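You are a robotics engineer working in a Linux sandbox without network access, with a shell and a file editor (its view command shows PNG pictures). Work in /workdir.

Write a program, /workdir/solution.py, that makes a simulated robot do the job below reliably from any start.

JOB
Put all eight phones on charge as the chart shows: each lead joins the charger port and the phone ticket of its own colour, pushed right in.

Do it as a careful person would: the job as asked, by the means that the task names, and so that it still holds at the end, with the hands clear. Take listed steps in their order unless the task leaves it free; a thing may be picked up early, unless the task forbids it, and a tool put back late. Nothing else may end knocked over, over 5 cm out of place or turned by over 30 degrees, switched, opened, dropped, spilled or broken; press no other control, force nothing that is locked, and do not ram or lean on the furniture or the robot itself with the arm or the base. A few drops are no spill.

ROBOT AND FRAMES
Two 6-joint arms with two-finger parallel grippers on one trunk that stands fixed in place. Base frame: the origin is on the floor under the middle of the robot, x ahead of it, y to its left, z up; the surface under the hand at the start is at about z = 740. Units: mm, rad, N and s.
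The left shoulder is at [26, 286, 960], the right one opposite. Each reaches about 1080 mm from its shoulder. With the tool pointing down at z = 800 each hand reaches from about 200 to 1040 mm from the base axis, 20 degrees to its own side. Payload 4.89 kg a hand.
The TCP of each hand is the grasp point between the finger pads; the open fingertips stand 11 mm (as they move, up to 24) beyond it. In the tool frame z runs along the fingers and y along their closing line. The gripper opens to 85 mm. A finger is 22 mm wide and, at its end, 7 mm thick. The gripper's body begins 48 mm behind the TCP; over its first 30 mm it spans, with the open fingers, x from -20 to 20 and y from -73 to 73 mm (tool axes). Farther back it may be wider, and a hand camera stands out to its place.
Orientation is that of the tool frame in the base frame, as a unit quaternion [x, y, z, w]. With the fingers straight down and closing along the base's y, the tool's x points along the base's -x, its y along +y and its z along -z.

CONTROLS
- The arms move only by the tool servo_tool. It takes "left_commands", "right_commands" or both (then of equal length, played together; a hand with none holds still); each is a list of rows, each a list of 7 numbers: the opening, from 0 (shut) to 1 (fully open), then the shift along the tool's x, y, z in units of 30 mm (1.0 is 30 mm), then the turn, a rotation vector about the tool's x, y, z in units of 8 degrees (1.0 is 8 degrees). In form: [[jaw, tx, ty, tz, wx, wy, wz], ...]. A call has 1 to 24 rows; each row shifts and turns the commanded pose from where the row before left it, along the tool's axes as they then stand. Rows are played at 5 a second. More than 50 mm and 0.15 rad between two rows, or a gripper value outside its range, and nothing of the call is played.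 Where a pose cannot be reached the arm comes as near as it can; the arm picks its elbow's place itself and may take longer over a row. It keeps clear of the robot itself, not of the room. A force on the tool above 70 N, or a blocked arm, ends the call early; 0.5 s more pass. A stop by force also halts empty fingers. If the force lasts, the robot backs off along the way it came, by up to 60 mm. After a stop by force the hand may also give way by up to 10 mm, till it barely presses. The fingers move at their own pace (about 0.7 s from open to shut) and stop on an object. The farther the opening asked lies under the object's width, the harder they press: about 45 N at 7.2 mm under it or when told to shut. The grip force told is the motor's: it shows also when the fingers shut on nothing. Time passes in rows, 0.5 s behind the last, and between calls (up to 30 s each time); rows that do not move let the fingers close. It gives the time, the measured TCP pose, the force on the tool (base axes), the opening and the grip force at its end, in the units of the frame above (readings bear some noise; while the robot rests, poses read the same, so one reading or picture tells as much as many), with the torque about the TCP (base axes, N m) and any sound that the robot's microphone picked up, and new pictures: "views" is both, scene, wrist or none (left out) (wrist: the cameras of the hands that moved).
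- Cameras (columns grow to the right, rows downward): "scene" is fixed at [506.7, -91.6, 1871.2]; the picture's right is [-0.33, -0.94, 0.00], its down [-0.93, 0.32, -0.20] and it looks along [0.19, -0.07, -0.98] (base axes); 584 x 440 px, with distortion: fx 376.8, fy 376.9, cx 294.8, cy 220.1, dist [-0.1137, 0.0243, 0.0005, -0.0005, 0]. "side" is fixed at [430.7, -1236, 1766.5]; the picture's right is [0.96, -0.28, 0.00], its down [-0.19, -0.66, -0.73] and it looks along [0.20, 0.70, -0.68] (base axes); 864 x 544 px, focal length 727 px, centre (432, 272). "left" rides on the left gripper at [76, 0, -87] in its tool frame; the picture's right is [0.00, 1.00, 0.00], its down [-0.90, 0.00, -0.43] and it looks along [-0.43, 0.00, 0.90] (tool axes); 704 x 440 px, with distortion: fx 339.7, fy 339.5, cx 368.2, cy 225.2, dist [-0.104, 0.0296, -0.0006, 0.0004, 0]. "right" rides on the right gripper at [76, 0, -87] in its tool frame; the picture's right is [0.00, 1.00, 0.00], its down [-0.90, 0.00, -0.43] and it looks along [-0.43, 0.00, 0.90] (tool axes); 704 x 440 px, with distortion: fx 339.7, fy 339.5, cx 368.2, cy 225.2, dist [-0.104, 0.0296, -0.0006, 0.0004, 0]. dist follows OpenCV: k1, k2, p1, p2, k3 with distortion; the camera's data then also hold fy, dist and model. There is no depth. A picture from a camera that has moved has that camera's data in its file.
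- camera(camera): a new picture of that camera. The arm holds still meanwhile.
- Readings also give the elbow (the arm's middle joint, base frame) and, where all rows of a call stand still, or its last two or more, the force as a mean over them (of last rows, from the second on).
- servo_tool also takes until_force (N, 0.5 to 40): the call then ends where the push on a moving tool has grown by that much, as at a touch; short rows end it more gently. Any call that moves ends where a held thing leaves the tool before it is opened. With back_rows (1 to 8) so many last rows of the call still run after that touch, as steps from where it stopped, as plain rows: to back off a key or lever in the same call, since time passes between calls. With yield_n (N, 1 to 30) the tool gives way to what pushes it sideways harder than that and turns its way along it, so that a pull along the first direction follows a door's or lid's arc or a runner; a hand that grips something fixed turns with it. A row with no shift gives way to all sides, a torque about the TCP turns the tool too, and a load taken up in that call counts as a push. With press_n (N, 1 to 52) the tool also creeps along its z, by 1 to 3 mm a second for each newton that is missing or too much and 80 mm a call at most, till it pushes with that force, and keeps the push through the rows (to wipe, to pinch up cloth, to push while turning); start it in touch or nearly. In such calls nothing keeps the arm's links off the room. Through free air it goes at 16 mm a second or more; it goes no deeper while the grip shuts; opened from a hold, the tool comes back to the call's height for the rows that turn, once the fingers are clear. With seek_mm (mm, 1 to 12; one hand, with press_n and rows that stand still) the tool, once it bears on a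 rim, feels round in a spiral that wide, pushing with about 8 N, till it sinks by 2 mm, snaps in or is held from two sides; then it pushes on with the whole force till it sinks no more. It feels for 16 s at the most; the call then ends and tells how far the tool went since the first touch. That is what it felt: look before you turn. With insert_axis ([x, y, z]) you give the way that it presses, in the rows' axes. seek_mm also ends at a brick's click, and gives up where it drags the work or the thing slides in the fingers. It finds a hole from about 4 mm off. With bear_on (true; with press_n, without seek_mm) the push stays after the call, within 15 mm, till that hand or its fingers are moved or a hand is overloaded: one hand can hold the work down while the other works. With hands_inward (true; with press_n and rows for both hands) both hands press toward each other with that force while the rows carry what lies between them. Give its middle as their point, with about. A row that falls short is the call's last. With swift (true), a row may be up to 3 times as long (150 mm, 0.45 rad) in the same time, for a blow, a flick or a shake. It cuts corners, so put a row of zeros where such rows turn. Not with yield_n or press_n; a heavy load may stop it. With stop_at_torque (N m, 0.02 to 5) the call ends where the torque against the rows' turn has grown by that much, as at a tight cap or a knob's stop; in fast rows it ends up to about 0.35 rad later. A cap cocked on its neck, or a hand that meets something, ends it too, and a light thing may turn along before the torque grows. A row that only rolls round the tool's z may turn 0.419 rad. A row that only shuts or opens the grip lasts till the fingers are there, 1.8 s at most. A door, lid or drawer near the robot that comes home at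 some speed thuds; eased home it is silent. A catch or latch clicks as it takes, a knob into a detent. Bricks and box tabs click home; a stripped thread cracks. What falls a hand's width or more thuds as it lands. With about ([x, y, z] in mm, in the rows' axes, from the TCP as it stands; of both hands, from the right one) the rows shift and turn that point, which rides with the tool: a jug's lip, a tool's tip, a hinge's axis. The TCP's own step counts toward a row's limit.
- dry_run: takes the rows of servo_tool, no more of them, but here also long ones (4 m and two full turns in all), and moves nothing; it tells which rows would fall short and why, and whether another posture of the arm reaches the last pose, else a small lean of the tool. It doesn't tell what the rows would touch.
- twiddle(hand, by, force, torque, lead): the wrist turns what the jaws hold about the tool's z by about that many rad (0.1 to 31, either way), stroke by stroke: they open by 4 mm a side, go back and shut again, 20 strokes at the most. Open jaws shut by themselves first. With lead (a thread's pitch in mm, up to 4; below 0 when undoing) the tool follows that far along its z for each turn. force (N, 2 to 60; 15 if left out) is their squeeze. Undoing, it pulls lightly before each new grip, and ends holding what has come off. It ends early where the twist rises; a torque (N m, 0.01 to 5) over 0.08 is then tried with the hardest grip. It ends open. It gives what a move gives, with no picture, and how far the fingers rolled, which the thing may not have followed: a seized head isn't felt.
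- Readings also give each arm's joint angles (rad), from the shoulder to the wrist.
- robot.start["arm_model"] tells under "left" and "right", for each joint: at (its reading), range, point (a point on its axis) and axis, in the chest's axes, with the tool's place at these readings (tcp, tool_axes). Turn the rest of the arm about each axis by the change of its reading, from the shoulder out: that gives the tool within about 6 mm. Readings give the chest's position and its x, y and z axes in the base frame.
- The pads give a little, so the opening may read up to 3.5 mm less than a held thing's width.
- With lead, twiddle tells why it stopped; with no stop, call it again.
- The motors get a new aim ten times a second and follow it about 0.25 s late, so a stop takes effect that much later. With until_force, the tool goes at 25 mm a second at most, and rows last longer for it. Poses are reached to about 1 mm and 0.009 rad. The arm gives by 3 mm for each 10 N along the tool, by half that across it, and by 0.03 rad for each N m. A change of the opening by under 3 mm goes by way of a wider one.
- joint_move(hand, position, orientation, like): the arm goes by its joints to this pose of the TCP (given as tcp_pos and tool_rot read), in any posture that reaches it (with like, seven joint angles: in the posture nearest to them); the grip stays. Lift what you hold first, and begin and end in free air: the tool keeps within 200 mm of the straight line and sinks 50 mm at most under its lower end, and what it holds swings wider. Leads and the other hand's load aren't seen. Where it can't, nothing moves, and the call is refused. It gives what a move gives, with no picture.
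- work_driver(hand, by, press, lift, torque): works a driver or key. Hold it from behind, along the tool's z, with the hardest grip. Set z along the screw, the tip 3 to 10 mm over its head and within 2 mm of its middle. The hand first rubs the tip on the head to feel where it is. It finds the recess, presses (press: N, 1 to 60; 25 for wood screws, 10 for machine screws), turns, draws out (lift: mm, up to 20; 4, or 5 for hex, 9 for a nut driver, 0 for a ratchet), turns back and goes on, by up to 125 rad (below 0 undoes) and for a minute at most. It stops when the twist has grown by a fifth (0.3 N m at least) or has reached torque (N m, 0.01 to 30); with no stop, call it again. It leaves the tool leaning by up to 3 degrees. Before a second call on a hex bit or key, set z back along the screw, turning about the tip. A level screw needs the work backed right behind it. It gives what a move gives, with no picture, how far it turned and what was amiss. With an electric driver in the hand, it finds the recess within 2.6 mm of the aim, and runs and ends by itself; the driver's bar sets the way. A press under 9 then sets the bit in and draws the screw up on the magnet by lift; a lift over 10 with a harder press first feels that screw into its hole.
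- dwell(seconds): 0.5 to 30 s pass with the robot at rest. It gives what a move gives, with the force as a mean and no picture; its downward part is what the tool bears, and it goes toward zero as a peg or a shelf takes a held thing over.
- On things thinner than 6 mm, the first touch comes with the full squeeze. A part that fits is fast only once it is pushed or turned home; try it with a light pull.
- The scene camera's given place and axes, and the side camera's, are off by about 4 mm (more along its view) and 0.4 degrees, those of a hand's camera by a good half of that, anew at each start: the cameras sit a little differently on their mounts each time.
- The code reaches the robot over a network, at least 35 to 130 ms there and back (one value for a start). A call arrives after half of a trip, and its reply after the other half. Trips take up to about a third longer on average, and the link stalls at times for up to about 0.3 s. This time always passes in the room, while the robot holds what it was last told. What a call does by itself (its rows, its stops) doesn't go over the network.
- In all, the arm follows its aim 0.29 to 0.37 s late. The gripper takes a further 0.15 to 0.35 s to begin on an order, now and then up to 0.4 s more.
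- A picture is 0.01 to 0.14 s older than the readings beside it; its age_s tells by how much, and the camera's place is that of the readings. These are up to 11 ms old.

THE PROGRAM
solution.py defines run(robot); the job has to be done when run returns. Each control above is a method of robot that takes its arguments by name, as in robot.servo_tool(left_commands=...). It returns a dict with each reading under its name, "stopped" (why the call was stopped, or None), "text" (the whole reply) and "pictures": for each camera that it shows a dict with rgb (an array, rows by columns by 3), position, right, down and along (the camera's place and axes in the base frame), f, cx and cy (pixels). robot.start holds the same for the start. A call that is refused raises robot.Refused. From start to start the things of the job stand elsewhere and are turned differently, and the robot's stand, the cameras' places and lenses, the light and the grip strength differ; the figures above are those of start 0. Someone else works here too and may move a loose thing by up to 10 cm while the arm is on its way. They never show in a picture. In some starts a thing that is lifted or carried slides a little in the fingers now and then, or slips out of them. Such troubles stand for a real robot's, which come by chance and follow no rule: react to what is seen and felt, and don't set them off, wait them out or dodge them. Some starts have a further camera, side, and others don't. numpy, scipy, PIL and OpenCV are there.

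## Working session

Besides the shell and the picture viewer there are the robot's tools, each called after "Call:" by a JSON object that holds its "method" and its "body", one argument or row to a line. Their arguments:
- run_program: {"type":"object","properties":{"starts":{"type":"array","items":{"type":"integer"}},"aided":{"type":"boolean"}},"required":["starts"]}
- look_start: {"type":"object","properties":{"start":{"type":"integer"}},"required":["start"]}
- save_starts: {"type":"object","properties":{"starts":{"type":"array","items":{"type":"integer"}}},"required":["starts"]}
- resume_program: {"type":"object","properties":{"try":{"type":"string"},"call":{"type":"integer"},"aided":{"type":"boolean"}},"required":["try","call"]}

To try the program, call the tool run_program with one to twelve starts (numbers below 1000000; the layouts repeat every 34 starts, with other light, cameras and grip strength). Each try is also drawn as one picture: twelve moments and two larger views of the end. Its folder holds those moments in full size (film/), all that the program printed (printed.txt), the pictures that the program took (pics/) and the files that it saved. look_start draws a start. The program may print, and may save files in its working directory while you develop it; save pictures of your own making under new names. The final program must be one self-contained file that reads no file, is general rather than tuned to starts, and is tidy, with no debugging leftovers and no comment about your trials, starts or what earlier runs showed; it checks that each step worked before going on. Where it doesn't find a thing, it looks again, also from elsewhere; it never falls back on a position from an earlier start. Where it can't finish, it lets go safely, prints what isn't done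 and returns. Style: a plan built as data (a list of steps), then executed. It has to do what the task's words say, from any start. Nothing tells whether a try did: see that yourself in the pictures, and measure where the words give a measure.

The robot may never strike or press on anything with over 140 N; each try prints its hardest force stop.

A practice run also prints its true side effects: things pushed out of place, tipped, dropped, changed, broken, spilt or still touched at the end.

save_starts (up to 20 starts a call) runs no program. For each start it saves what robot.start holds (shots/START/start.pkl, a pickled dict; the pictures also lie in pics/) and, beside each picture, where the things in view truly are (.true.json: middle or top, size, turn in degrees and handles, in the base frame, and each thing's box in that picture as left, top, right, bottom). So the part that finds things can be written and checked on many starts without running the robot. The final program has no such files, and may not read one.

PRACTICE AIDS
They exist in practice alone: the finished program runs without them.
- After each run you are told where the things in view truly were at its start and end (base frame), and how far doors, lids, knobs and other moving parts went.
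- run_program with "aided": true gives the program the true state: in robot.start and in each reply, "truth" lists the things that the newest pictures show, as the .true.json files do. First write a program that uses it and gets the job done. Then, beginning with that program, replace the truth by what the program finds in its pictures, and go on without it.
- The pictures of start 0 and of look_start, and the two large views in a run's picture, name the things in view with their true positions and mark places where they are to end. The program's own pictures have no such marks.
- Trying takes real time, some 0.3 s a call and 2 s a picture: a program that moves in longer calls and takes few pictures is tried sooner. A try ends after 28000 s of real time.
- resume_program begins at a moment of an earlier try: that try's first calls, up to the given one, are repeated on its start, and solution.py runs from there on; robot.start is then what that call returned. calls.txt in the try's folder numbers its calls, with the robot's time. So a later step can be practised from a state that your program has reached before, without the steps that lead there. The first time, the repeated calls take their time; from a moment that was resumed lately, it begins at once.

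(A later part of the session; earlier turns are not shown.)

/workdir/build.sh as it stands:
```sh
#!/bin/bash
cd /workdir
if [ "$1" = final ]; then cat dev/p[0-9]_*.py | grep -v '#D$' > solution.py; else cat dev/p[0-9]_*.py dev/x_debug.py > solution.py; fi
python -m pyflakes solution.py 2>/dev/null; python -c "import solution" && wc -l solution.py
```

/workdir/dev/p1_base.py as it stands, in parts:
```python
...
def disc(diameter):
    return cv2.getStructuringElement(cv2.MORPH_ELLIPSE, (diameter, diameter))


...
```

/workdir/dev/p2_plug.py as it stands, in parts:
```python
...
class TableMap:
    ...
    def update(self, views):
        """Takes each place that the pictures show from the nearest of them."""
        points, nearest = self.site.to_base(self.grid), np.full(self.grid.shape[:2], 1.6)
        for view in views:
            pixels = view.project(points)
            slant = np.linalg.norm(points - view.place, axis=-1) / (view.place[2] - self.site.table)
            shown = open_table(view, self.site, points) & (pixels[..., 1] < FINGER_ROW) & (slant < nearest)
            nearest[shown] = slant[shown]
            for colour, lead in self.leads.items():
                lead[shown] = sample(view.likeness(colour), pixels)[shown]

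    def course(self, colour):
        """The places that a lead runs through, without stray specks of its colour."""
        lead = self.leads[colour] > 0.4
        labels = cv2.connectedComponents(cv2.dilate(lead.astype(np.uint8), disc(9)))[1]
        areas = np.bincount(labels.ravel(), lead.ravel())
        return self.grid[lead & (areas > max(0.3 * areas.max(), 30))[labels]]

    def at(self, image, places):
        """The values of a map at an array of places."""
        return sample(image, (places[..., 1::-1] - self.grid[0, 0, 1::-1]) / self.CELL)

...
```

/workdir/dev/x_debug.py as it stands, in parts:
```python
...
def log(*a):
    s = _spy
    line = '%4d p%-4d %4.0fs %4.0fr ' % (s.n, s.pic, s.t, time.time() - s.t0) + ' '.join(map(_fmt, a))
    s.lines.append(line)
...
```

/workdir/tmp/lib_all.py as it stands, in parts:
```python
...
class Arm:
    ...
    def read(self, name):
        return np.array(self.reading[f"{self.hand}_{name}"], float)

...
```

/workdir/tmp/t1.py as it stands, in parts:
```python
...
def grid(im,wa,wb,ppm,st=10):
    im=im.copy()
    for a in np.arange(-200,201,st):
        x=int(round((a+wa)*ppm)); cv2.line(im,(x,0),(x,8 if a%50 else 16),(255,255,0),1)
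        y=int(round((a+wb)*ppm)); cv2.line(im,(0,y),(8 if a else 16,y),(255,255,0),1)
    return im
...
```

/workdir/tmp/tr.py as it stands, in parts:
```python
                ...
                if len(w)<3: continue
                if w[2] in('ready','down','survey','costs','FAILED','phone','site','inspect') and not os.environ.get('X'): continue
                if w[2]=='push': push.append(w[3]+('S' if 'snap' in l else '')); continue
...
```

View /workdir/tmp/a.png

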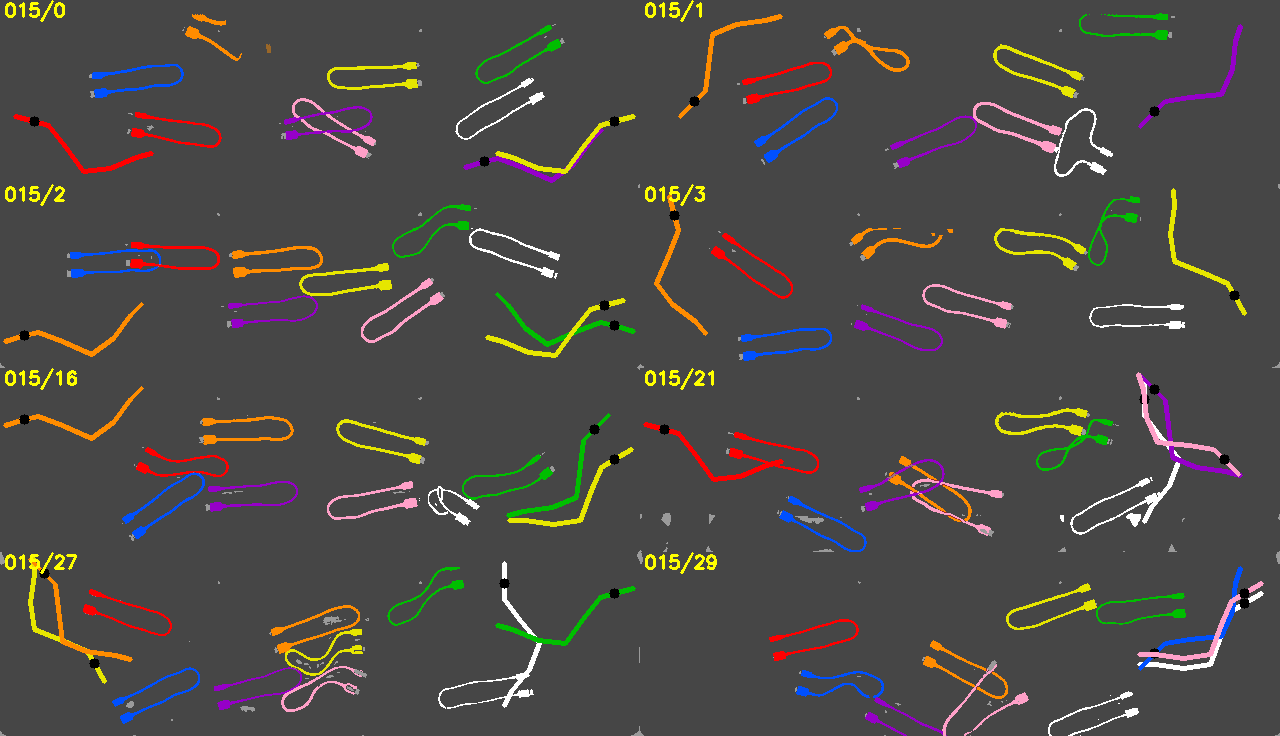

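```bash
cd /workdir; python - <<'EOF'
p='dev/p2_plug.py'; s=open(p).read()
old=s[s.index('    def course(self, colour):'):s.index('    def at(self, image, places):')]
new='''        for lead in self.leads.values():
            labels = cv2.connectedComponents(cv2.dilate((lead > 0.4).astype(np.uint8), disc(7)))[1]
            areas = np.bincount(labels.ravel(), (lead > 0.4).ravel())
            lead *= (areas > max(0.25 * areas.max(), 30))[labels]

    def course(self, colour):
        """The places that a lead runs through."""
        return self.grid[self.leads[colour] > 0.4]

'''
s=s.replace('\n'+old,new).replace('''"""Takes each place that the pictures show from the nearest of them."""''','''"""Takes each place that the pictures show from the nearest of them, and drops stray specks of colour."""''')
open(p,'w').write(s)
EOF
sed -n '/def update/,/def at/p' dev/p2_plug.py; python tmp/e20.py 015/0 015/1 015/2 015/3 015/16 015/21 015/27 015/29 | grep '^015'; ./build.sh
```

```text
    def update(self, views):
        """Takes each place that the pictures show from the nearest of them, and drops stray specks of colour."""
        points, nearest = self.site.to_base(self.grid), np.full(self.grid.shape[:2], 1.6)
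        for view in views:
            pixels = view.project(points)
            slant = np.linalg.norm(points - view.place, axis=-1) / (view.place[2] - self.site.table)
            shown = open_table(view, self.site, points) & (pixels[..., 1] < FINGER_ROW) & (slant < nearest)
            nearest[shown] = slant[shown]
            for colour, lead in self.leads.items():
                lead[shown] = sample(view.likeness(colour), pixels)[shown]
        for lead in self.leads.values():
            labels = cv2.connectedComponents(cv2.dilate((lead > 0.4).astype(np.uint8), disc(7)))[1]
            areas = np.bincount(labels.ravel(), (lead > 0.4).ravel())
            lead *= (areas > max(0.25 * areas.max(), 30))[labels]

    def course(self, colour):
        """The places that a lead runs through."""
        return self.grid[self.leads[colour] > 0.4]

    def at(self, image, places):
015/0 purple* red* yellow* pink green blue orange white 10.8 1.9
015/1 orange* purple* yellow pink green white blue red 21.4 2.2
015/2 orange* purple* red yellow green pink blue white 11.1 4.0
015/3 orange* yellow* pink green blue white purple red 14.2 2.2
015/16 green* orange* yellow* pink white purple blue red 22.5 2.1
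015/21 pink* purple* orange* red yellow green white blue 28.9 2.8
015/27 green* yellow* orange* pink white purple blue red 25.3 2.0
015/29 blue* pink* red orange yellow green white purple 22.3 2.3
1735 solution.py
```

Call:
{"method": "run_program", "body": {
  "starts": [0,16,2,21,27,3,6,25,31,30,9,15]
}}

```text
start 0: the program ran to its end; ended at 854 s after 492 calls; force stops 0; side effects: none; picture: runs/017_start0/film.png
truly, at the start (base frame, mm): orange lead middle [769.0, -44.0, 779.0]; orange usb plug middle [799.0, 29.0, 744.0], turned -23.0 degrees; orange phone plug middle [832.0, 15.0, 743.0], turned -23.0 degrees; red lead middle [598.0, 37.0, 742.0]; red usb plug middle [598.0, 138.0, 744.0], turned -11.0 degrees; red phone plug middle [634.0, 134.0, 744.0], turned -11.0 degrees; yellow lead middle [710.0, -320.0, 742.0]; yellow usb plug middle [697.0, -420.0, 744.0], turned -176.0 degrees; yellow phone plug middle [733.0, -417.0, 743.0], turned -175.0 degrees; blue lead middle [709.0, 116.0, 742.0]; blue usb plug middle [677.0, 212.0, 744.0], turned 8.0 degrees; blue phone plug middle [712.0, 217.0, 743.0], turned 8.0 degrees; green lead middle [742.0, -607.0, 742.0]; green usb plug middle [775.0, -703.0, 744.0], turned -151.0 degrees; green phone plug middle [807.0, -688.0, 744.0], turned -151.0 degrees; pink lead middle [619.0, -240.0, 742.0]
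truly, at the end (base frame, mm): orange lead middle [749.0, -28.0, 776.0]; orange usb plug middle [769.0, -117.0, 770.0], turned -90.0 degrees; orange phone plug middle [849.0, 38.0, 811.0], turned 90.0 degrees; red lead middle [741.0, -89.0, 772.0]; red usb plug middle [768.0, -73.0, 771.0], turned -90.0 degrees; red phone plug middle [851.0, -36.0, 814.0], turned -90.0 degrees; yellow lead middle [728.0, -106.0, 770.0]; yellow usb plug middle [768.0, -163.0, 770.0], turned -90.0 degrees; yellow phone plug middle [849.0, -111.0, 811.0], turned -90.0 degrees; blue lead middle [744.0, -189.0, 771.0]; blue usb plug middle [769.0, -253.0, 770.0], turned -90.0 degrees; blue phone plug middle [849.0, -199.0, 810.0], turned -90.0 degrees; green lead middle [744.0, -276.0, 774.0]; green usb plug middle [769.0, -208.0, 770.0], turned -90.0 degrees; green phone plug middle [851.0, -274.0, 813.0], turned -90.0 degrees; pink lead middle [747.0, -304.0, 770.0]
All eight phones are on charge.
troubles 0 real 2151 cpu 153

start 16: the program ran to its end; ended at 1630 s after 793 calls; force stops 0; side effects: none; picture: runs/017_start16/film.png
truly, at the start (base frame, mm): orange lead middle [792.0, -54.0, 742.0]; orange usb plug middle [770.0, 45.0, 744.0], turned 2.0 degrees; orange phone plug middle [806.0, 46.0, 743.0], turned 2.0 degrees; red lead middle [717.0, 74.0, 742.0]; red usb plug middle [717.0, 177.0, 744.0], turned -28.0 degrees; red phone plug middle [750.0, 162.0, 744.0], turned -28.0 degrees; yellow lead middle [775.0, -286.0, 742.0]; yellow usb plug middle [732.0, -377.0, 744.0], turned 165.0 degrees; yellow phone plug middle [766.0, -386.0, 743.0], turned 165.0 degrees; blue lead middle [654.0, 113.0, 742.0]; blue usb plug middle [582.0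, 184.0, 744.0], turned 35.0 degrees; blue phone plug middle [612.0, 205.0, 743.0], turned 35.0 degrees; green lead middle [682.0, -536.0, 742.0]; green usb plug middle [705.0, -637.0, 744.0], turned -142.0 degrees; green phone plug middle [735.0, -617.0, 744.0], turned -142.0 degrees; pink lead middle [642.0, -266.0, 742.0]
truly, at the end (base frame, mm): orange lead middle [790.0, 29.0, 777.0]; orange usb plug middle [818.0, -68.0, 771.0], turned -90.0 degrees; orange phone plug middle [899.0, 89.0, 810.0], turned -90.0 degrees; red lead middle [814.0, -60.0, 780.0]; red usb plug middle [819.0, -22.0, 770.0], turned -90.0 degrees; red phone plug middle [901.0, 13.0, 813.0], turned -90.0 degrees; yellow lead middle [778.0, -56.0, 770.0]; yellow usb plug middle [818.0, -112.0, 771.0], turned -90.0 degrees; yellow phone plug middle [899.0, -61.0, 810.0], turned -90.0 degrees; blue lead middle [792.0, -139.0, 774.0]; blue usb plug middle [818.0, -203.0, 770.0], turned -90.0 degrees; blue phone plug middle [899.0, -149.0, 810.0], turned -90.0 degrees; green lead middle [793.0, -226.0, 784.0]; green usb plug middle [818.0, -158.0, 770.0], turned -90.0 degrees; green phone plug middle [901.0, -224.0, 814.0], turned -90.0 degrees; pink lead middle [799.0, -264.0, 767.0]
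plug_in white phone: the left hand didn't arrive
plug_in white phone: no arm gets the plug to its socket
plug_in white phone: the left hand didn't arrive
plug_in white phone: the left hand didn't arrive
plug_in white phone: the left hand didn't arrive
plug_in white phone: the left hand didn't arrive
plug_in white phone: the left hand didn't arrive
plug_in white phone: the left hand didn't arrive
Not plugged in: white at the phone
troubles 8 real 3755 cpu 369

start 2: the program ran to its end; ended at 1056 s after 566 calls; force stops 0; side effects: none; picture: runs/017_start2/film.png
truly, at the start (base frame, mm): orange lead middle [763.0, -213.0, 742.0]; orange usb plug middle [736.0, -116.0, 744.0], turned 5.0 degrees; orange phone plug middle [772.0, -113.0, 743.0], turned 5.0 degrees; red lead middle [766.0, -10.0, 743.0]; red usb plug middle [754.0, 90.0, 745.0], turned -4.0 degrees; red phone plug middle [791.0, 92.0, 744.0], turned -4.0 degrees; yellow lead middle [717.0, -315.0, 742.0]; yellow usb plug middle [712.0, -417.0, 744.0], turned -172.0 degrees; yellow phone plug middle [747.0, -411.0, 743.0], turned -172.0 degrees; blue lead middle [759.0, 110.0, 742.0]; blue usb plug middle [735.0, 209.0, 744.0], turned 4.0 degrees; blue phone plug middle [771.0, 211.0, 743.0], turned 4.0 degrees; green lead middle [816.0, -487.0, 742.0]; green usb plug middle [830.0, -573.0, 744.0], turned 174.0 degrees; green phone plug middle [865.0, -579.0, 744.0], turned 174.0 degrees; pink lead middle [646.0, -426.0, 742.0]
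truly, at the end (base frame, mm): orange lead middle [788.0, -70.0, 779.0]; orange usb plug middle [818.0, -167.0, 771.0], turned -91.0 degrees; orange phone plug middle [899.0, -10.0, 810.0], turned -90.0 degrees; red lead middle [796.0, -139.0, 768.0]; red usb plug middle [818.0, -122.0, 770.0], turned -90.0 degrees; red phone plug middle [901.0, -86.0, 813.0], turned -90.0 degrees; yellow lead middle [778.0, -156.0, 770.0]; yellow usb plug middle [818.0, -212.0, 770.0], turned -90.0 degrees; yellow phone plug middle [899.0, -161.0, 810.0], turned -90.0 degrees; blue lead middle [789.0, -238.0, 780.0]; blue usb plug middle [818.0, -302.0, 771.0], turned -90.0 degrees; blue phone plug middle [899.0, -249.0, 810.0], turned -90.0 degrees; green lead middle [801.0, -325.0, 772.0]; green usb plug middle [818.0, -257.0, 770.0], turned -90.0 degrees; green phone plug middle [901.0, -324.0, 813.0], turned -90.0 degrees; pink lead middle [783.0, -368.0, 768.0]
plug_in red charger: other leads crowd the plug
plug_in blue charger: the plug slid in the fingers
All eight phones are on charge.
troubles 2 real 2493 cpu 202

start 21: the program ran to its end; ended at 1038 s after 528 calls; force stops 0; side effects: none; picture: runs/017_start21/film.png
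truly, at the start (base frame, mm): orange lead middle [658.0, -91.0, 743.0]; orange usb plug middle [695.0, 4.0, 745.0], turned -30.0 degrees; orange phone plug middle [728.0, -19.0, 743.0], turned -30.0 degrees; red lead middle [736.0, 219.0, 742.0]; red usb plug middle [744.0, 321.0, 744.0], turned -15.0 degrees; red phone plug middle [780.0, 314.0, 744.0], turned -15.0 degrees; yellow lead middle [807.0, -276.0, 742.0]; yellow usb plug middle [788.0, -369.0, 744.0], turned 165.0 degrees; yellow phone plug middle [823.0, -378.0, 743.0], turned 165.0 degrees; blue lead middle [590.0, 124.0, 742.0]; blue usb plug middle [618.0, 221.0, 744.0], turned -27.0 degrees; blue phone plug middle [650.0, 204.0, 743.0], turned -27.0 degrees; green lead middle [754.0, -345.0, 743.0]; green usb plug middle [769.0, -420.0, 744.0], turned 164.0 degrees; green phone plug middle [802.0, -433.0, 744.0], turned 164.0 degrees; pink lead middle [653.0, -102.0, 744.0]
truly, at the end (base frame, mm): orange lead middle [787.0, 79.0, 780.0]; orange usb plug middle [818.0, -18.0, 770.0], turned -90.0 degrees; orange phone plug middle [899.0, 138.0, 810.0], turned -90.0 degrees; red lead middle [797.0, 10.0, 768.0]; red usb plug middle [819.0, 27.0, 770.0], turned -90.0 degrees; red phone plug middle [901.0, 64.0, 814.0], turned -90.0 degrees; yellow lead middle [776.0, -17.0, 770.0]; yellow usb plug middle [818.0, -62.0, 770.0], turned -90.0 degrees; yellow phone plug middle [899.0, -11.0, 810.0], turned -90.0 degrees; blue lead middle [789.0, -88.0, 782.0]; blue usb plug middle [819.0, -152.0, 770.0], turned -90.0 degrees; blue phone plug middle [899.0, -99.0, 810.0], turned -90.0 degrees; green lead middle [806.0, -183.0, 772.0]; green usb plug middle [819.0, -107.0, 770.0], turned -90.0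 degrees; green phone plug middle [901.0, -174.0, 814.0], turned -90.0 degrees; pink lead middle [787.0, -217.0, 766.0]
plug_in pink charger: the plug slid in the fingers
All eight phones are on charge.
troubles 1 real 2443 cpu 186

start 27: the program ran to its end; ended at 941 s after 481 calls; force stops 0; side effects: none; picture: runs/017_start27/film.png
truly, at the start (base frame, mm): orange lead middle [770.0, -90.0, 742.0]; orange usb plug middle [720.0, -2.0, 744.0], turned 20.0 degrees; orange phone plug middle [754.0, 10.0, 743.0], turned 20.0 degrees; red lead middle [783.0, 284.0, 742.0]; red usb plug middle [799.0, 384.0, 744.0], turned -19.0 degrees; red phone plug middle [834.0, 374.0, 744.0], turned -19.0 degrees; yellow lead middle [705.0, -76.0, 742.0]; yellow usb plug middle [718.0, -160.0, 744.0], turned -177.0 degrees; yellow phone plug middle [754.0, -158.0, 743.0], turned -177.0 degrees; blue lead middle [639.0, 227.0, 742.0]; blue usb plug middle [580.0, 310.0, 744.0], turned 25.0 degrees; blue phone plug middle [613.0, 325.0, 743.0], turned 25.0 degrees; green lead middle [818.0, -277.0, 742.0]; green usb plug middle [849.0, -362.0, 744.0], turned -169.0 degrees; green phone plug middle [885.0, -358.0, 744.0], turned -169.0 degrees; pink lead middle [641.0, -68.0, 742.0]
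truly, at the end (base frame, mm): orange lead middle [787.0, 129.0, 780.0]; orange usb plug middle [819.0, 33.0, 770.0], turned -90.0 degrees; orange phone plug middle [899.0, 188.0, 810.0], turned -90.0 degrees; red lead middle [795.0, 61.0, 769.0]; red usb plug middle [819.0, 78.0, 770.0], turned -90.0 degrees; red phone plug middle [901.0, 113.0, 813.0], turned -90.0 degrees; yellow lead middle [781.0, 12.0, 771.0]; yellow usb plug middle [818.0, -13.0, 770.0], turned -90.0 degrees; yellow phone plug middle [899.0, 39.0, 810.0], turned -90.0 degrees; blue lead middle [797.0, -38.0, 769.0]; blue usb plug middle [818.0, -102.0, 770.0], turned -90.0 degrees; blue phone plug middle [899.0, -49.0, 810.0], turned -90.0 degrees; green lead middle [791.0, -126.0, 772.0]; green usb plug middle [818.0, -57.0, 770.0], turned -90.0 degrees; green phone plug middle [901.0, -124.0, 814.0], turned -90.0 degrees; pink lead middle [801.0, -232.0, 772.0]
All eight phones are on charge.
troubles 0 real 2298 cpu 197

start 3: the program ran to its end; ended at 1540 s after 821 calls; force stops 0; side effects: none; picture: runs/017_start3/film.png
truly, at the start (base frame, mm): orange lead middle [758.0, -71.0, 756.0]; orange usb plug middle [723.0, 7.0, 744.0], turned 39.0 degrees; orange phone plug middle [751.0, 29.0, 743.0], turned 39.0 degrees; red lead middle [685.0, 215.0, 742.0]; red usb plug middle [728.0, 306.0, 744.0], turned -36.0 degrees; red phone plug middle [759.0, 287.0, 744.0], turned -36.0 degrees; yellow lead middle [746.0, -323.0, 742.0]; yellow usb plug middle [701.0, -405.0, 744.0], turned 146.0 degrees; yellow phone plug middle [731.0, -425.0, 743.0], turned 146.0 degrees; blue lead middle [550.0, 149.0, 742.0]; blue usb plug middle [520.0, 245.0, 744.0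], turned 7.0 degrees; blue phone plug middle [555.0, 249.0, 743.0], turned 7.0 degrees; green lead middle [768.0, -469.0, 743.0]; green usb plug middle [794.0, -529.0, 744.0], turned 171.0 degrees; green phone plug middle [830.0, -537.0, 744.0], turned 171.0 degrees; pink lead middle [628.0, -177.0, 742.0]
truly, at the end (base frame, mm): orange lead middle [708.0, 259.0, 746.0]; orange usb plug middle [794.0, 188.0, 749.0], turned -100.0 degrees; orange phone plug middle [623.0, 186.0, 746.0], turned 174.0 degrees; red lead middle [742.0, -40.0, 771.0]; red usb plug middle [769.0, -23.0, 770.0], turned -90.0 degrees; red phone plug middle [851.0, 13.0, 813.0], turned -90.0 degrees; yellow lead middle [724.0, -64.0, 769.0]; yellow usb plug middle [768.0, -112.0, 770.0], turned -90.0 degrees; yellow phone plug middle [849.0, -61.0, 810.0], turned -90.0 degrees; blue lead middle [742.0, -139.0, 775.0]; blue usb plug middle [768.0, -203.0, 770.0], turned -90.0 degrees; blue phone plug middle [849.0, -149.0, 810.0], turned -90.0 degrees; green lead middle [738.0, -216.0, 771.0]; green usb plug middle [768.0, -158.0, 770.0], turned -90.0 degrees; green phone plug middle [851.0, -224.0, 813.0], turned -90.0 degrees; pink lead middle [747.0, -260.0, 766.0]
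plug_in orange charger: the fingers shut to 18.0 mm
plug_in orange charger: the fingers shut to 17.5 mm
plug_in orange charger: the fingers shut to 17.4 mm
plug_in orange charger: the fingers shut to 17.7 mm
plug_in orange charger: the fingers shut to 17.7 mm
plug_in orange charger: the fingers shut to 17.7 mm
plug_in orange charger: the plug stands askew
plug_in orange charger: the plug didn't go in
Not plugged in: orange at the charger, orange at the phone
troubles 8 real 3545 cpu 244

start 6: the program ran to its end; ended at 937 s after 493 calls; force stops 0; side effects: none; picture: runs/017_start6/film.png
truly, at the start (base frame, mm): orange lead middle [638.0, -104.0, 742.0]; orange usb plug middle [626.0, -4.0, 744.0], turned -4.0 degrees; orange phone plug middle [662.0, -6.0, 743.0], turned -4.0 degrees; red lead middle [659.0, 110.0, 742.0]; red usb plug middle [622.0, 205.0, 744.0], turned 11.0 degrees; red phone plug middle [657.0, 214.0, 744.0], turned 11.0 degrees; yellow lead middle [766.0, -314.0, 772.0]; yellow usb plug middle [723.0, -394.0, 744.0], turned 167.0 degrees; yellow phone plug middle [759.0, -402.0, 744.0], turned 167.0 degrees; blue lead middle [519.0, 137.0, 742.0]; blue usb plug middle [536.0, 236.0, 744.0], turned -20.0 degrees; blue phone plug middle [570.0, 224.0, 743.0], turned -20.0 degrees; green lead middle [608.0, -366.0, 742.0]; green usb plug middle [642.0, -462.0, 744.0], turned -150.0 degrees; green phone plug middle [674.0, -446.0, 744.0], turned -150.0 degrees; pink lead middle [552.0, -181.0, 743.0]
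truly, at the end (base frame, mm): orange lead middle [687.0, 79.0, 779.0]; orange usb plug middle [718.0, -18.0, 770.0], turned -90.0 degrees; orange phone plug middle [799.0, 139.0, 810.0], turned -90.0 degrees; red lead middle [697.0, 10.0, 768.0]; red usb plug middle [719.0, 28.0, 770.0], turned -90.0 degrees; red phone plug middle [801.0, 64.0, 814.0], turned -90.0 degrees; yellow lead middle [675.0, -6.0, 777.0]; yellow usb plug middle [719.0, -62.0, 770.0], turned -90.0 degrees; yellow phone plug middle [799.0, -11.0, 810.0], turned -90.0 degrees; blue lead middle [693.0, -88.0, 775.0]; blue usb plug middle [719.0, -152.0, 770.0], turned -90.0 degrees; blue phone plug middle [799.0, -99.0, 810.0], turned -90.0 degrees; green lead middle [705.0, -174.0, 772.0]; green usb plug middle [719.0, -108.0, 770.0], turned -90.0 degrees; green phone plug middle [801.0, -174.0, 814.0], turned -90.0 degrees; pink lead middle [686.0, -215.0, 767.0]
set_aside purple charger: something is in the fingers' way
All eight phones are on charge.
troubles 1 real 2293 cpu 173

start 25: the program ran to its end; ended at 1182 s after 582 calls; force stops 0; side effects: none; picture: runs/017_start25/film.png
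truly, at the start (base frame, mm): orange lead middle [645.0, -114.0, 743.0]; orange usb plug middle [613.0, -18.0, 744.0], turned 8.0 degrees; orange phone plug middle [652.0, -13.0, 744.0], turned 7.0 degrees; red lead middle [714.0, 29.0, 744.0]; red usb plug middle [730.0, 127.0, 744.0], turned -19.0 degrees; red phone plug middle [765.0, 121.0, 744.0], turned -22.0 degrees; yellow lead middle [762.0, -414.0, 742.0]; yellow usb plug middle [776.0, -506.0, 744.0], turned -177.0 degrees; yellow phone plug middle [812.0, -504.0, 743.0], turned -177.0 degrees; blue lead middle [641.0, 2.0, 743.0]; blue usb plug middle [572.0, 76.0, 744.0], turned 33.0 degrees; blue phone plug middle [601.0, 95.0, 743.0], turned 30.0 degrees; green lead middle [810.0, -480.0, 745.0]; green usb plug middle [733.0, -547.0, 744.0], turned 149.0 degrees; green phone plug middle [763.0, -568.0, 744.0], turned 149.0 degrees; pink lead middle [599.0, -324.0, 743.0]
truly, at the end (base frame, mm): orange lead middle [737.0, -21.0, 780.0]; orange usb plug middle [768.0, -117.0, 771.0], turned -90.0 degrees; orange phone plug middle [849.0, 39.0, 811.0], turned -90.0 degrees; red lead middle [740.0, -85.0, 770.0]; red usb plug middle [769.0, -72.0, 770.0], turned -90.0 degrees; red phone plug middle [851.0, -36.0, 814.0], turned -90.0 degrees; yellow lead middle [740.0, -110.0, 771.0]; yellow usb plug middle [769.0, -162.0, 770.0], turned -90.0 degrees; yellow phone plug middle [849.0, -111.0, 811.0], turned -90.0 degrees; blue lead middle [749.0, -190.0, 770.0]; blue usb plug middle [769.0, -252.0, 770.0], turned -90.0 degrees; blue phone plug middle [849.0, -199.0, 811.0], turned -90.0 degrees; green lead middle [744.0, -202.0, 780.0]; green usb plug middle [769.0, -207.0, 770.0], turned -90.0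 degrees; green phone plug middle [851.0, -274.0, 813.0], turned -90.0 degrees; pink lead middle [732.0, -313.0, 776.0]
plug_in orange charger: the fingers shut on nothing
plug_in pink charger: something is in the fingers' way
All eight phones are on charge.
troubles 2 real 2840 cpu 300

start 31: the program ran to its end; ended at 944 s after 493 calls; force stops 0; side effects: none; picture: runs/017_start31/film.png
truly, at the start (base frame, mm): orange lead middle [794.0, -57.0, 780.0]; orange usb plug middle [774.0, 24.0, 744.0], turned 0.0 degrees; orange phone plug middle [808.0, 24.0, 743.0], turned 1.0 degrees; red lead middle [758.0, 78.0, 742.0]; red usb plug middle [780.0, 177.0, 744.0], turned -22.0 degrees; red phone plug middle [814.0, 165.0, 744.0], turned -22.0 degrees; yellow lead middle [664.0, -214.0, 742.0]; yellow usb plug middle [671.0, -315.0, 744.0], turned -165.0 degrees; yellow phone plug middle [706.0, -306.0, 743.0], turned -165.0 degrees; blue lead middle [630.0, 100.0, 742.0]; blue usb plug middle [573.0, 184.0, 744.0], turned 24.0 degrees; blue phone plug middle [606.0, 198.0, 743.0], turned 24.0 degrees; green lead middle [746.0, -492.0, 742.0]; green usb plug middle [688.0, -575.0, 744.0], turned 155.0 degrees; green phone plug middle [719.0, -593.0, 744.0], turned 155.0 degrees; pink lead middle [723.0, -362.0, 742.0]
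truly, at the end (base frame, mm): orange lead middle [748.0, -28.0, 782.0]; orange usb plug middle [768.0, -117.0, 771.0], turned -91.0 degrees; orange phone plug middle [849.0, 39.0, 811.0], turned 90.0 degrees; red lead middle [743.0, -87.0, 769.0]; red usb plug middle [769.0, -73.0, 770.0], turned -90.0 degrees; red phone plug middle [851.0, -37.0, 813.0], turned -89.0 degrees; yellow lead middle [730.0, -103.0, 767.0]; yellow usb plug middle [768.0, -162.0, 770.0], turned -90.0 degrees; yellow phone plug middle [849.0, -111.0, 810.0], turned -90.0 degrees; blue lead middle [742.0, -187.0, 780.0]; blue usb plug middle [768.0, -252.0, 770.0], turned -90.0 degrees; blue phone plug middle [849.0, -199.0, 810.0], turned -90.0 degrees; green lead middle [753.0, -275.0, 772.0]; green usb plug middle [768.0, -208.0, 770.0], turned -90.0 degrees; green phone plug middle [851.0, -274.0, 814.0], turned -90.0 degrees; pink lead middle [735.0, -315.0, 767.0]
All eight phones are on charge.
troubles 0 real 2306 cpu 167

start 30: the program ran to its end; ended at 897 s after 470 calls; force stops 0; side effects: none; picture: runs/017_start30/film.png
truly, at the start (base frame, mm): orange lead middle [657.0, -176.0, 744.0]; orange usb plug middle [714.0, -92.0, 744.0], turned -49.0 degrees; orange phone plug middle [754.0, -135.0, 744.0], turned -60.0 degrees; red lead middle [740.0, 151.0, 742.0]; red usb plug middle [680.0, 233.0, 744.0], turned 25.0 degrees; red phone plug middle [712.0, 251.0, 744.0], turned 25.0 degrees; yellow lead middle [698.0, -182.0, 743.0]; yellow usb plug middle [683.0, -278.0, 744.0], turned -173.0 degrees; yellow phone plug middle [718.0, -283.0, 743.0], turned 180.0 degrees; blue lead middle [609.0, 116.0, 742.0]; blue usb plug middle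 [558.0, 204.0, 744.0], turned 20.0 degrees; blue phone plug middle [592.0, 216.0, 743.0], turned 20.0 degrees; green lead middle [809.0, -479.0, 742.0]; green usb plug middle [786.0, -578.0, 744.0], turned 177.0 degrees; green phone plug middle [822.0, -582.0, 744.0], turned 177.0 degrees; pink lead middle [677.0, -315.0, 742.0]
truly, at the end (base frame, mm): orange lead middle [737.0, 29.0, 780.0]; orange usb plug middle [768.0, -68.0, 770.0], turned -90.0 degrees; orange phone plug middle [849.0, 89.0, 810.0], turned -90.0 degrees; red lead middle [744.0, -38.0, 769.0]; red usb plug middle [769.0, -23.0, 770.0], turned -90.0 degrees; red phone plug middle [851.0, 14.0, 814.0], turned -90.0 degrees; yellow lead middle [727.0, -57.0, 770.0]; yellow usb plug middle [769.0, -113.0, 770.0], turned -90.0 degrees; yellow phone plug middle [849.0, -61.0, 810.0], turned -90.0 degrees; blue lead middle [745.0, -139.0, 769.0]; blue usb plug middle [768.0, -202.0, 770.0], turned -90.0 degrees; blue phone plug middle [849.0, -149.0, 810.0], turned -90.0 degrees; green lead middle [740.0, -226.0, 780.0]; green usb plug middle [768.0, -157.0, 770.0], turned -90.0 degrees; green phone plug middle [851.0, -224.0, 813.0], turned -90.0 degrees; pink lead middle [756.0, -342.0, 771.0]
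All eight phones are on charge.
troubles 0 real 2201 cpu 179

start 9: the program ran to its end; ended at 1002 s after 496 calls; force stops 0; side effects: none; picture: runs/017_start9/film.png
truly, at the start (base frame, mm): orange lead middle [601.0, -252.0, 743.0]; orange usb plug middle [634.0, -156.0, 744.0], turned -28.0 degrees; orange phone plug middle [666.0, -175.0, 743.0], turned -26.0 degrees; red lead middle [722.0, 100.0, 742.0]; red usb plug middle [674.0, 190.0, 744.0], turned 17.0 degrees; red phone plug middle [708.0, 203.0, 744.0], turned 17.0 degrees; yellow lead middle [572.0, -301.0, 743.0]; yellow usb plug middle [583.0, -401.0, 744.0], turned -163.0 degrees; yellow phone plug middle [619.0, -390.0, 744.0], turned -166.0 degrees; blue lead middle [618.0, 44.0, 742.0]; blue usb plug middle [592.0, 142.0, 744.0], turned 5.0 degrees; blue phone plug middle [627.0, 145.0, 743.0], turned 5.0 degrees; green lead middle [718.0, -559.0, 742.0]; green usb plug middle [653.0, -637.0, 744.0], turned 150.0 degrees; green phone plug middle [683.0, -657.0, 744.0], turned 150.0 degrees; pink lead middle [599.0, -409.0, 745.0]
truly, at the end (base frame, mm): orange lead middle [687.0, -71.0, 781.0]; orange usb plug middle [718.0, -167.0, 771.0], turned -90.0 degrees; orange phone plug middle [799.0, -11.0, 811.0], turned -90.0 degrees; red lead middle [689.0, -138.0, 776.0]; red usb plug middle [719.0, -122.0, 770.0], turned -90.0 degrees; red phone plug middle [801.0, -87.0, 813.0], turned -89.0 degrees; yellow lead middle [706.0, -160.0, 779.0]; yellow usb plug middle [718.0, -212.0, 770.0], turned -90.0 degrees; yellow phone plug middle [799.0, -161.0, 811.0], turned 90.0 degrees; blue lead middle [694.0, -237.0, 779.0]; blue usb plug middle [718.0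, -302.0, 770.0], turned -90.0 degrees; blue phone plug middle [799.0, -249.0, 810.0], turned -90.0 degrees; green lead middle [699.0, -326.0, 771.0]; green usb plug middle [718.0, -257.0, 770.0], turned -90.0 degrees; green phone plug middle [801.0, -324.0, 813.0], turned -90.0 degrees; pink lead middle [693.0, -350.0, 780.0]
All eight phones are on charge.
troubles 0 real 2409 cpu 234

start 15: the program ran to its end; ended at 1107 s after 557 calls; force stops 0; side effects: none; picture: runs/017_start15/film.png
truly, at the start (base frame, mm): orange lead middle [735.0, -221.0, 745.0]; orange usb plug middle [762.0, -123.0, 744.0], turned -25.0 degrees; orange phone plug middle [796.0, -142.0, 744.0], turned -27.0 degrees; red lead middle [759.0, 1.0, 744.0]; red usb plug middle [766.0, 59.0, 744.0], turned 28.0 degrees; red phone plug middle [796.0, 78.0, 744.0], turned 28.0 degrees; yellow lead middle [739.0, -276.0, 743.0]; yellow usb plug middle [719.0, -376.0, 744.0], turned 178.0 degrees; yellow phone plug middle [755.0, -376.0, 743.0], turned 179.0 degrees; blue lead middle [723.0, 78.0, 743.0]; blue usb plug middle [704.0, 177.0, 744.0], turned 0.0 degrees; blue phone plug middle [740.0, 177.0, 743.0], turned 0.0 degrees; green lead middle [817.0, -569.0, 742.0]; green usb plug middle [847.0, -667.0, 744.0], turned -153.0 degrees; green phone plug middle [880.0, -653.0, 744.0], turned -153.0 degrees; pink lead middle [693.0, -291.0, 745.0]
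truly, at the end (base frame, mm): orange lead middle [789.0, -70.0, 778.0]; orange usb plug middle [818.0, -167.0, 770.0], turned -91.0 degrees; orange phone plug middle [899.0, -11.0, 810.0], turned -90.0 degrees; red lead middle [794.0, -140.0, 790.0]; red usb plug middle [818.0, -123.0, 770.0], turned 90.0 degrees; red phone plug middle [901.0, -86.0, 814.0], turned 90.0 degrees; yellow lead middle [778.0, -158.0, 768.0]; yellow usb plug middle [818.0, -213.0, 771.0], turned -90.0 degrees; yellow phone plug middle [899.0, -161.0, 810.0], turned -90.0 degrees; blue lead middle [794.0, -239.0, 773.0]; blue usb plug middle [818.0, -302.0, 770.0], turned -90.0 degrees; blue phone plug middle [899.0, -249.0, 810.0], turned -90.0 degrees; green lead middle [794.0, -327.0, 774.0]; green usb plug middle [818.0, -258.0, 770.0], turned -90.0 degrees; green phone plug middle [901.0, -324.0, 813.0], turned -90.0 degrees; pink lead middle [789.0, -373.0, 768.0]
plug_in red charger: the fingers shut to 12.8 mm
plug_in red charger: the fingers shut to 12.7 mm
All eight phones are on charge.
troubles 2 real 2548 cpu 200
```

```bash
cd /workdir; cp -r dev old/dev_v4; sed -i "s/('ready','down',/('ready','enter','order','down',/" tmp/tr.py; W=150 python tmp/tr.py 017/16 017/3 | head -150
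```

```text
##### runs/017_start16
ok: p0:loca p0:meas p18:surv p31:set_-gre-cha p36:surv p59:set_-ora-cha p63:surv p86:set_-yel-cha p90:surv p113:pin-cha p131:pin-pho p151:whi-cha
p173 == plug_in white phone
p183 sight right [-176 -169 3 -90 0 0] 0.56 -> [-175 -167 8 -88 8 94] 0.78
p183 grip right [-176 -147 25 -88 8 0] 16.50 0.00
p183 width 6.70 
p183 place [-220 -117 -88] 13.32
p198 sight right [-227 -129 9 -114 0 84] 0.73 -> [-227 -129 10 -112 12 86] 0.71
p198 grip left [-227 -130 28 -112 12 0] 16.50 0.00
p198 width 6.70 
p198 place [-220 -117 -112] 2.71
p198 TROUBLE the left hand didn't arrive
ok: p198:surv
p223 == plug_in white phone
p229 sight right [-204 -160 3 -101 0 0] 0.60 -> [-204 -159 7 -99 3 72] 0.67
p229 grip right [-201 -140 25 -99 3 0] 16.50 0.00
p229 width 7.30 
p229 place [-220 -117 -99] 8.94
p244 sight right [-209 -149 3 -98 0 0] 0.61 -> [-206 -157 8 -98 8 91] 0.71
p244 grip right [-203 -137 25 -98 8 0] 16.50 0.00
p244 width 7.10 
p244 place [-220 -117 -98] 8.36
p259 sight right [-211 -148 1 -100 0 86] 0.74 -> [-205 -158 8 -96 5 94] 0.73
p259 grip right [-203 -139 25 -96 5 0] 16.50 0.00
p259 width 7.20 
p259 place [-220 -117 -96] 8.71
p259 TROUBLE no arm gets the plug to its socket
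ok: p259:surv
p281 == land_again white
p281 width 16.20 
p281 HEARD pop
p290 landing [-243 -157] 10.96 side 1.00 aside 0.00
p293 hold [0 0 0] [0 0 0] 0.43
      push -0.29S
p297 == plug_in white phone
p307 sight right [9 -196 3 -2 0 0] 0.56 -> None 0.00
p311 sight right [4 -315 3 -81 0 0] 0.51 -> None 0.00
p319 sight right [-202 -201 10 -88 0 90] 0.63 -> [-200 -201 9 -84 9 94] 0.69
p319 grip right [-202 -180 26 -84 9 0] 16.50 0.00
p319 width 7.00 
p319 place [-220 -117 -84] 17.18
p334 sight right [-225 -125 8 -106 0 83] 0.75 -> [-225 -125 9 -106 6 85] 0.70
p334 grip left [-226 -128 27 -106 6 0] 16.50 0.00
p334 width 6.70 
p334 place [-220 -117 -106] 1.80
p334 TROUBLE the left hand didn't arrive
ok: p334:insp p359:surv
p372 == plug_in white phone
p379 sight right [-216 -131 3 -100 0 0] 0.56 -> [-219 -130 8 -105 6 96] 0.70
p379 grip left [-220 -133 26 -105 6 0] 16.50 0.00
p379 width 7.10 
p379 place [-220 -117 -105] 2.50
p379 TROUBLE the left hand didn't arrive
ok: p379:surv
p404 == plug_in white phone
p410 sight right [-217 -130 3 -99 0 0] 0.56 -> [-220 -129 9 -105 9 94] 0.72
p410 grip left [-221 -132 28 -105 9 0] 16.50 0.00
p410 width 6.80 
p410 place [-220 -117 -105] 2.45
p410 TROUBLE the left hand didn't arrive
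ok: p410:surv
p435 == plug_in white phone
p441 sight right [-215 -127 3 -99 0 0] 0.53 -> [-218 -126 7 -104 3 95] 0.74
p441 grip left [-219 -131 25 -104 3 0] 16.50 0.00
p441 width 7.20 
p441 place [-220 -117 -104] 1.80
p441 TROUBLE the left hand didn't arrive
ok: p441:surv
p466 == plug_in white phone
p472 sight right [-219 -126 10 -105 0 89] 0.71 -> [-218 -125 7 -104 4 93] 0.75
p472 grip left [-219 -130 26 -104 4 0] 16.50 0.00
p472 width 6.80 
p472 place [-220 -117 -104] 1.71
p472 TROUBLE the left hand didn't arrive
ok: p472:surv
p497 == plug_in white phone
p503 sight right [-216 -128 0 -99 0 90] 0.60 -> [-219 -127 8 -104 5 94] 0.76
p503 grip left [-220 -131 26 -104 5 0] 16.50 0.00
p503 width 7.00 
p503 place [-220 -117 -104] 1.98
p503 TROUBLE the left hand didn't arrive
ok: p503:surv p528:pur-cha p547:pur-pho p569:gre-cha p590:gre-pho p610:blu-cha p636:blu-pho p656:red-cha p679:red-pho p700:ora-cha p721:ora-pho p741:yel-cha p764:yel-pho p792:park
##### runs/017_start3
ok: p0:loca p0:meas p18:surv p31:set_-ora-cha p35:surv p58:set_-yel-cha p62:surv p85:pin-cha p104:pin-pho p126:gre-cha p148:gre-pho p170:blu-cha p191:blu-pho p211:whi-cha p238:whi-pho p275:pur-cha p296:pur-pho p318:red-cha p342:red-pho
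p363 == plug_in orange charger
p371 sight left [47 588 4 26 0 1] 0.92 -> [45 587 5 28 -5 18] 0.87
p371 grip left [30 579 25 28 0 0] 26.00 0.00
p371 width 18.00 
p371 TROUBLE the fingers shut to 18 mm
ok: p371:surv p389:free-ora p396:surv
p419 == plug_in orange charger
p424 sight left [41 380 4 0 0 1] 0.91 -> [40 380 7 0 -4 32] 0.84
p424 grip left [22 379 26 0 0 0] 26.00 0.00
p424 width 17.50 
p424 TROUBLE the fingers shut to 17 mm
ok: p424:surv p442:free-ora p449:surv
p472 == plug_in orange charger
p477 sight left [35 370 4 -9 0 0] 0.95 -> [33 371 6 -8 -2 31] 0.85
p477 grip left [16 373 25 -8 0 0] 26.00 0.00
p477 width 17.40 
p477 TROUBLE the fingers shut to 17 mm
ok: p477:surv p495:yel-cha p512:yel-pho
p538 == plug_in orange charger
p547 sight left [35 369 4 -9 0 1] 0.93 -> [33 370 7 -8 -1 33] 0.80
p547 grip left [16 373 25 -8 0 0] 26.00 0.00
p547 width 17.70 
p547 TROUBLE the fingers shut to 17 mm
ok: p547:surv p565:free-ora p572:surv
p595 == plug_in orange charger
p600 sight left [36 369 4 -8 0 0] 0.93 -> [35 370 7 -7 -3 36] 0.85
p600 grip left [17 372 26 -7 0 0] 26.00 0.00
p600 width 17.70 
p600 TROUBLE the fingers shut to 17 mm
ok: p600:surv p618:free-ora p625:surv
p648 == plug_in orange charger
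p653 sight left [39 371 4 -8 0 0] 0.91 -> [37 372 7 -7 -3 36] 0.82
p653 grip left [20 374 25 -7 0 0] 26.00 0.00
p653 width 17.70 
p653 TROUBLE the fingers shut to 17 mm
ok: p653:surv p671:free-ora p678:surv
p701 == plug_in orange charger
p706 sight left [37 372 4 -8 0 1] 0.90 -> [36 372 7 -6 -1 38] 0.86
p706 TROUBLE the plug stands askew
ok: p706:surv p719:free-ora p726:surv
p749 == plug_in orange charger
p754 sight left [36 371 4 -9 0 0] 0.91 -> [33 371 7 -8 -1 33] 0.85
p754 grip left [16 373 25 -8 0 0] 26.00 0.00
p754 width 16.90 
p760 landing [-220 9] 0.00 side -1.00 aside -17.00
p763 hold [1 0 0] [0 -1 0] 0.39
p772 place [25 370 0] 7.40
p772 TROUBLE the plug didn't go in
ok: p772:surv p820:park
```

```bash
cd /workdir; cat > tmp/e22.py <<'EOF'
import re,glob,sys
import numpy as np
rows=[]
for d in sorted(glob.glob('runs/01[57]_*')) if len(sys.argv)<2 else sum([sorted(glob.glob('runs/'+a+'_*')) for a in sys.argv[1:]],[]):
    step=s=None
    for l in open(d+'/log.txt'):
        w=l.split()
        if ' == ' in l: step=w[5:]; s=None
        if ' sight ' in l and 'None' not in l: s=np.array(re.findall(r'\[(.*?)\]',l)[1].split(),float); pic=w[1]; sc=float(w[-1])
        if ' grip ' in l: g=np.array(re.findall(r'\[(.*?)\]',l)[0].split(),float)
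        if ' width ' in l and s is not None and step[0] in('plug_in','set_aside'):
            rows.append((d[5:],pic,step,s,sc,float(w[5]),g)); s=None
for d,pic,step,s,sc,wd,g in rows:
    kind='usb' if step[2]=='charger' else 'round' if step[1] in('red','green','purple') else 'flat'
    nom=dict(usb=16,round=9,flat=12)[kind]
    if abs(s[5])>5 or abs(wd-nom-0.3)>0.5 or g[5]!=0: print(d,pic,*step,kind,'h %.1f lean %.0f roll %.0f sc %.2f'%(s[2],s[4],s[5],sc),'handroll %.0f'%g[5],'width',wd)
for k in('usb','flat','round'):
    a=[wd for d,pic,step,s,sc,wd,g in rows if k==('usb' if step[2]=='charger' else 'round' if step[1] in('red','green','purple') else 'flat')]
    print(k,len(a),np.percentile(a,[5,25,50,75,95]))
EOF
python tmp/e22.py; W=150 python tmp/tr.py 017/15
```

```text
##### runs/017_start15
ok: p0:loca p0:meas p18:surv p31:set_-yel-cha p36:surv p59:set_-ora-cha p64:surv p87:pin-cha p122:pin-pho p143:gre-cha p166:gre-pho p188:blu-cha p211:blu-pho
p231 == plug_in red charger
p239 sight right [-61 344 4 118 0 0] 0.95 -> None 0.00
p246 sight left [-104 371 8 61 0 94] 0.65 -> [-106 371 9 64 5 91] 0.61
p246 grip left [-104 375 28 64 5 0] 18.00 0.00
p246 width 12.80 
p246 TROUBLE the fingers shut to 12 mm
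ok: p246:surv p264:yel-cha p281:yel-pho p301:whi-cha p323:whi-pho p349:pur-cha p378:pur-pho
p400 == plug_in red charger
p409 sight left [-104 371 8 62 0 98] 0.83 -> [-105 370 10 64 5 93] 0.58
p409 grip left [-104 374 28 64 5 0] 18.00 0.00
p409 width 12.70 
p409 TROUBLE the fingers shut to 12 mm
ok: p409:surv p427:free-red p433:surv p456:ora-cha p474:ora-pho p495:red-cha p516:red-pho p538:insp p556:parkTraceback (most recent call last):
  File "/workdir/tmp/e22.py", line 10, in <module>
    if ' grip ' in l: g=np.array(re.findall(r'\[(.*?)\]',l)[0].split(),float)
                                 ~~~~~~~~~~~~~~~~~~~~~~~~~~^^^
IndexError: list index out of range
```

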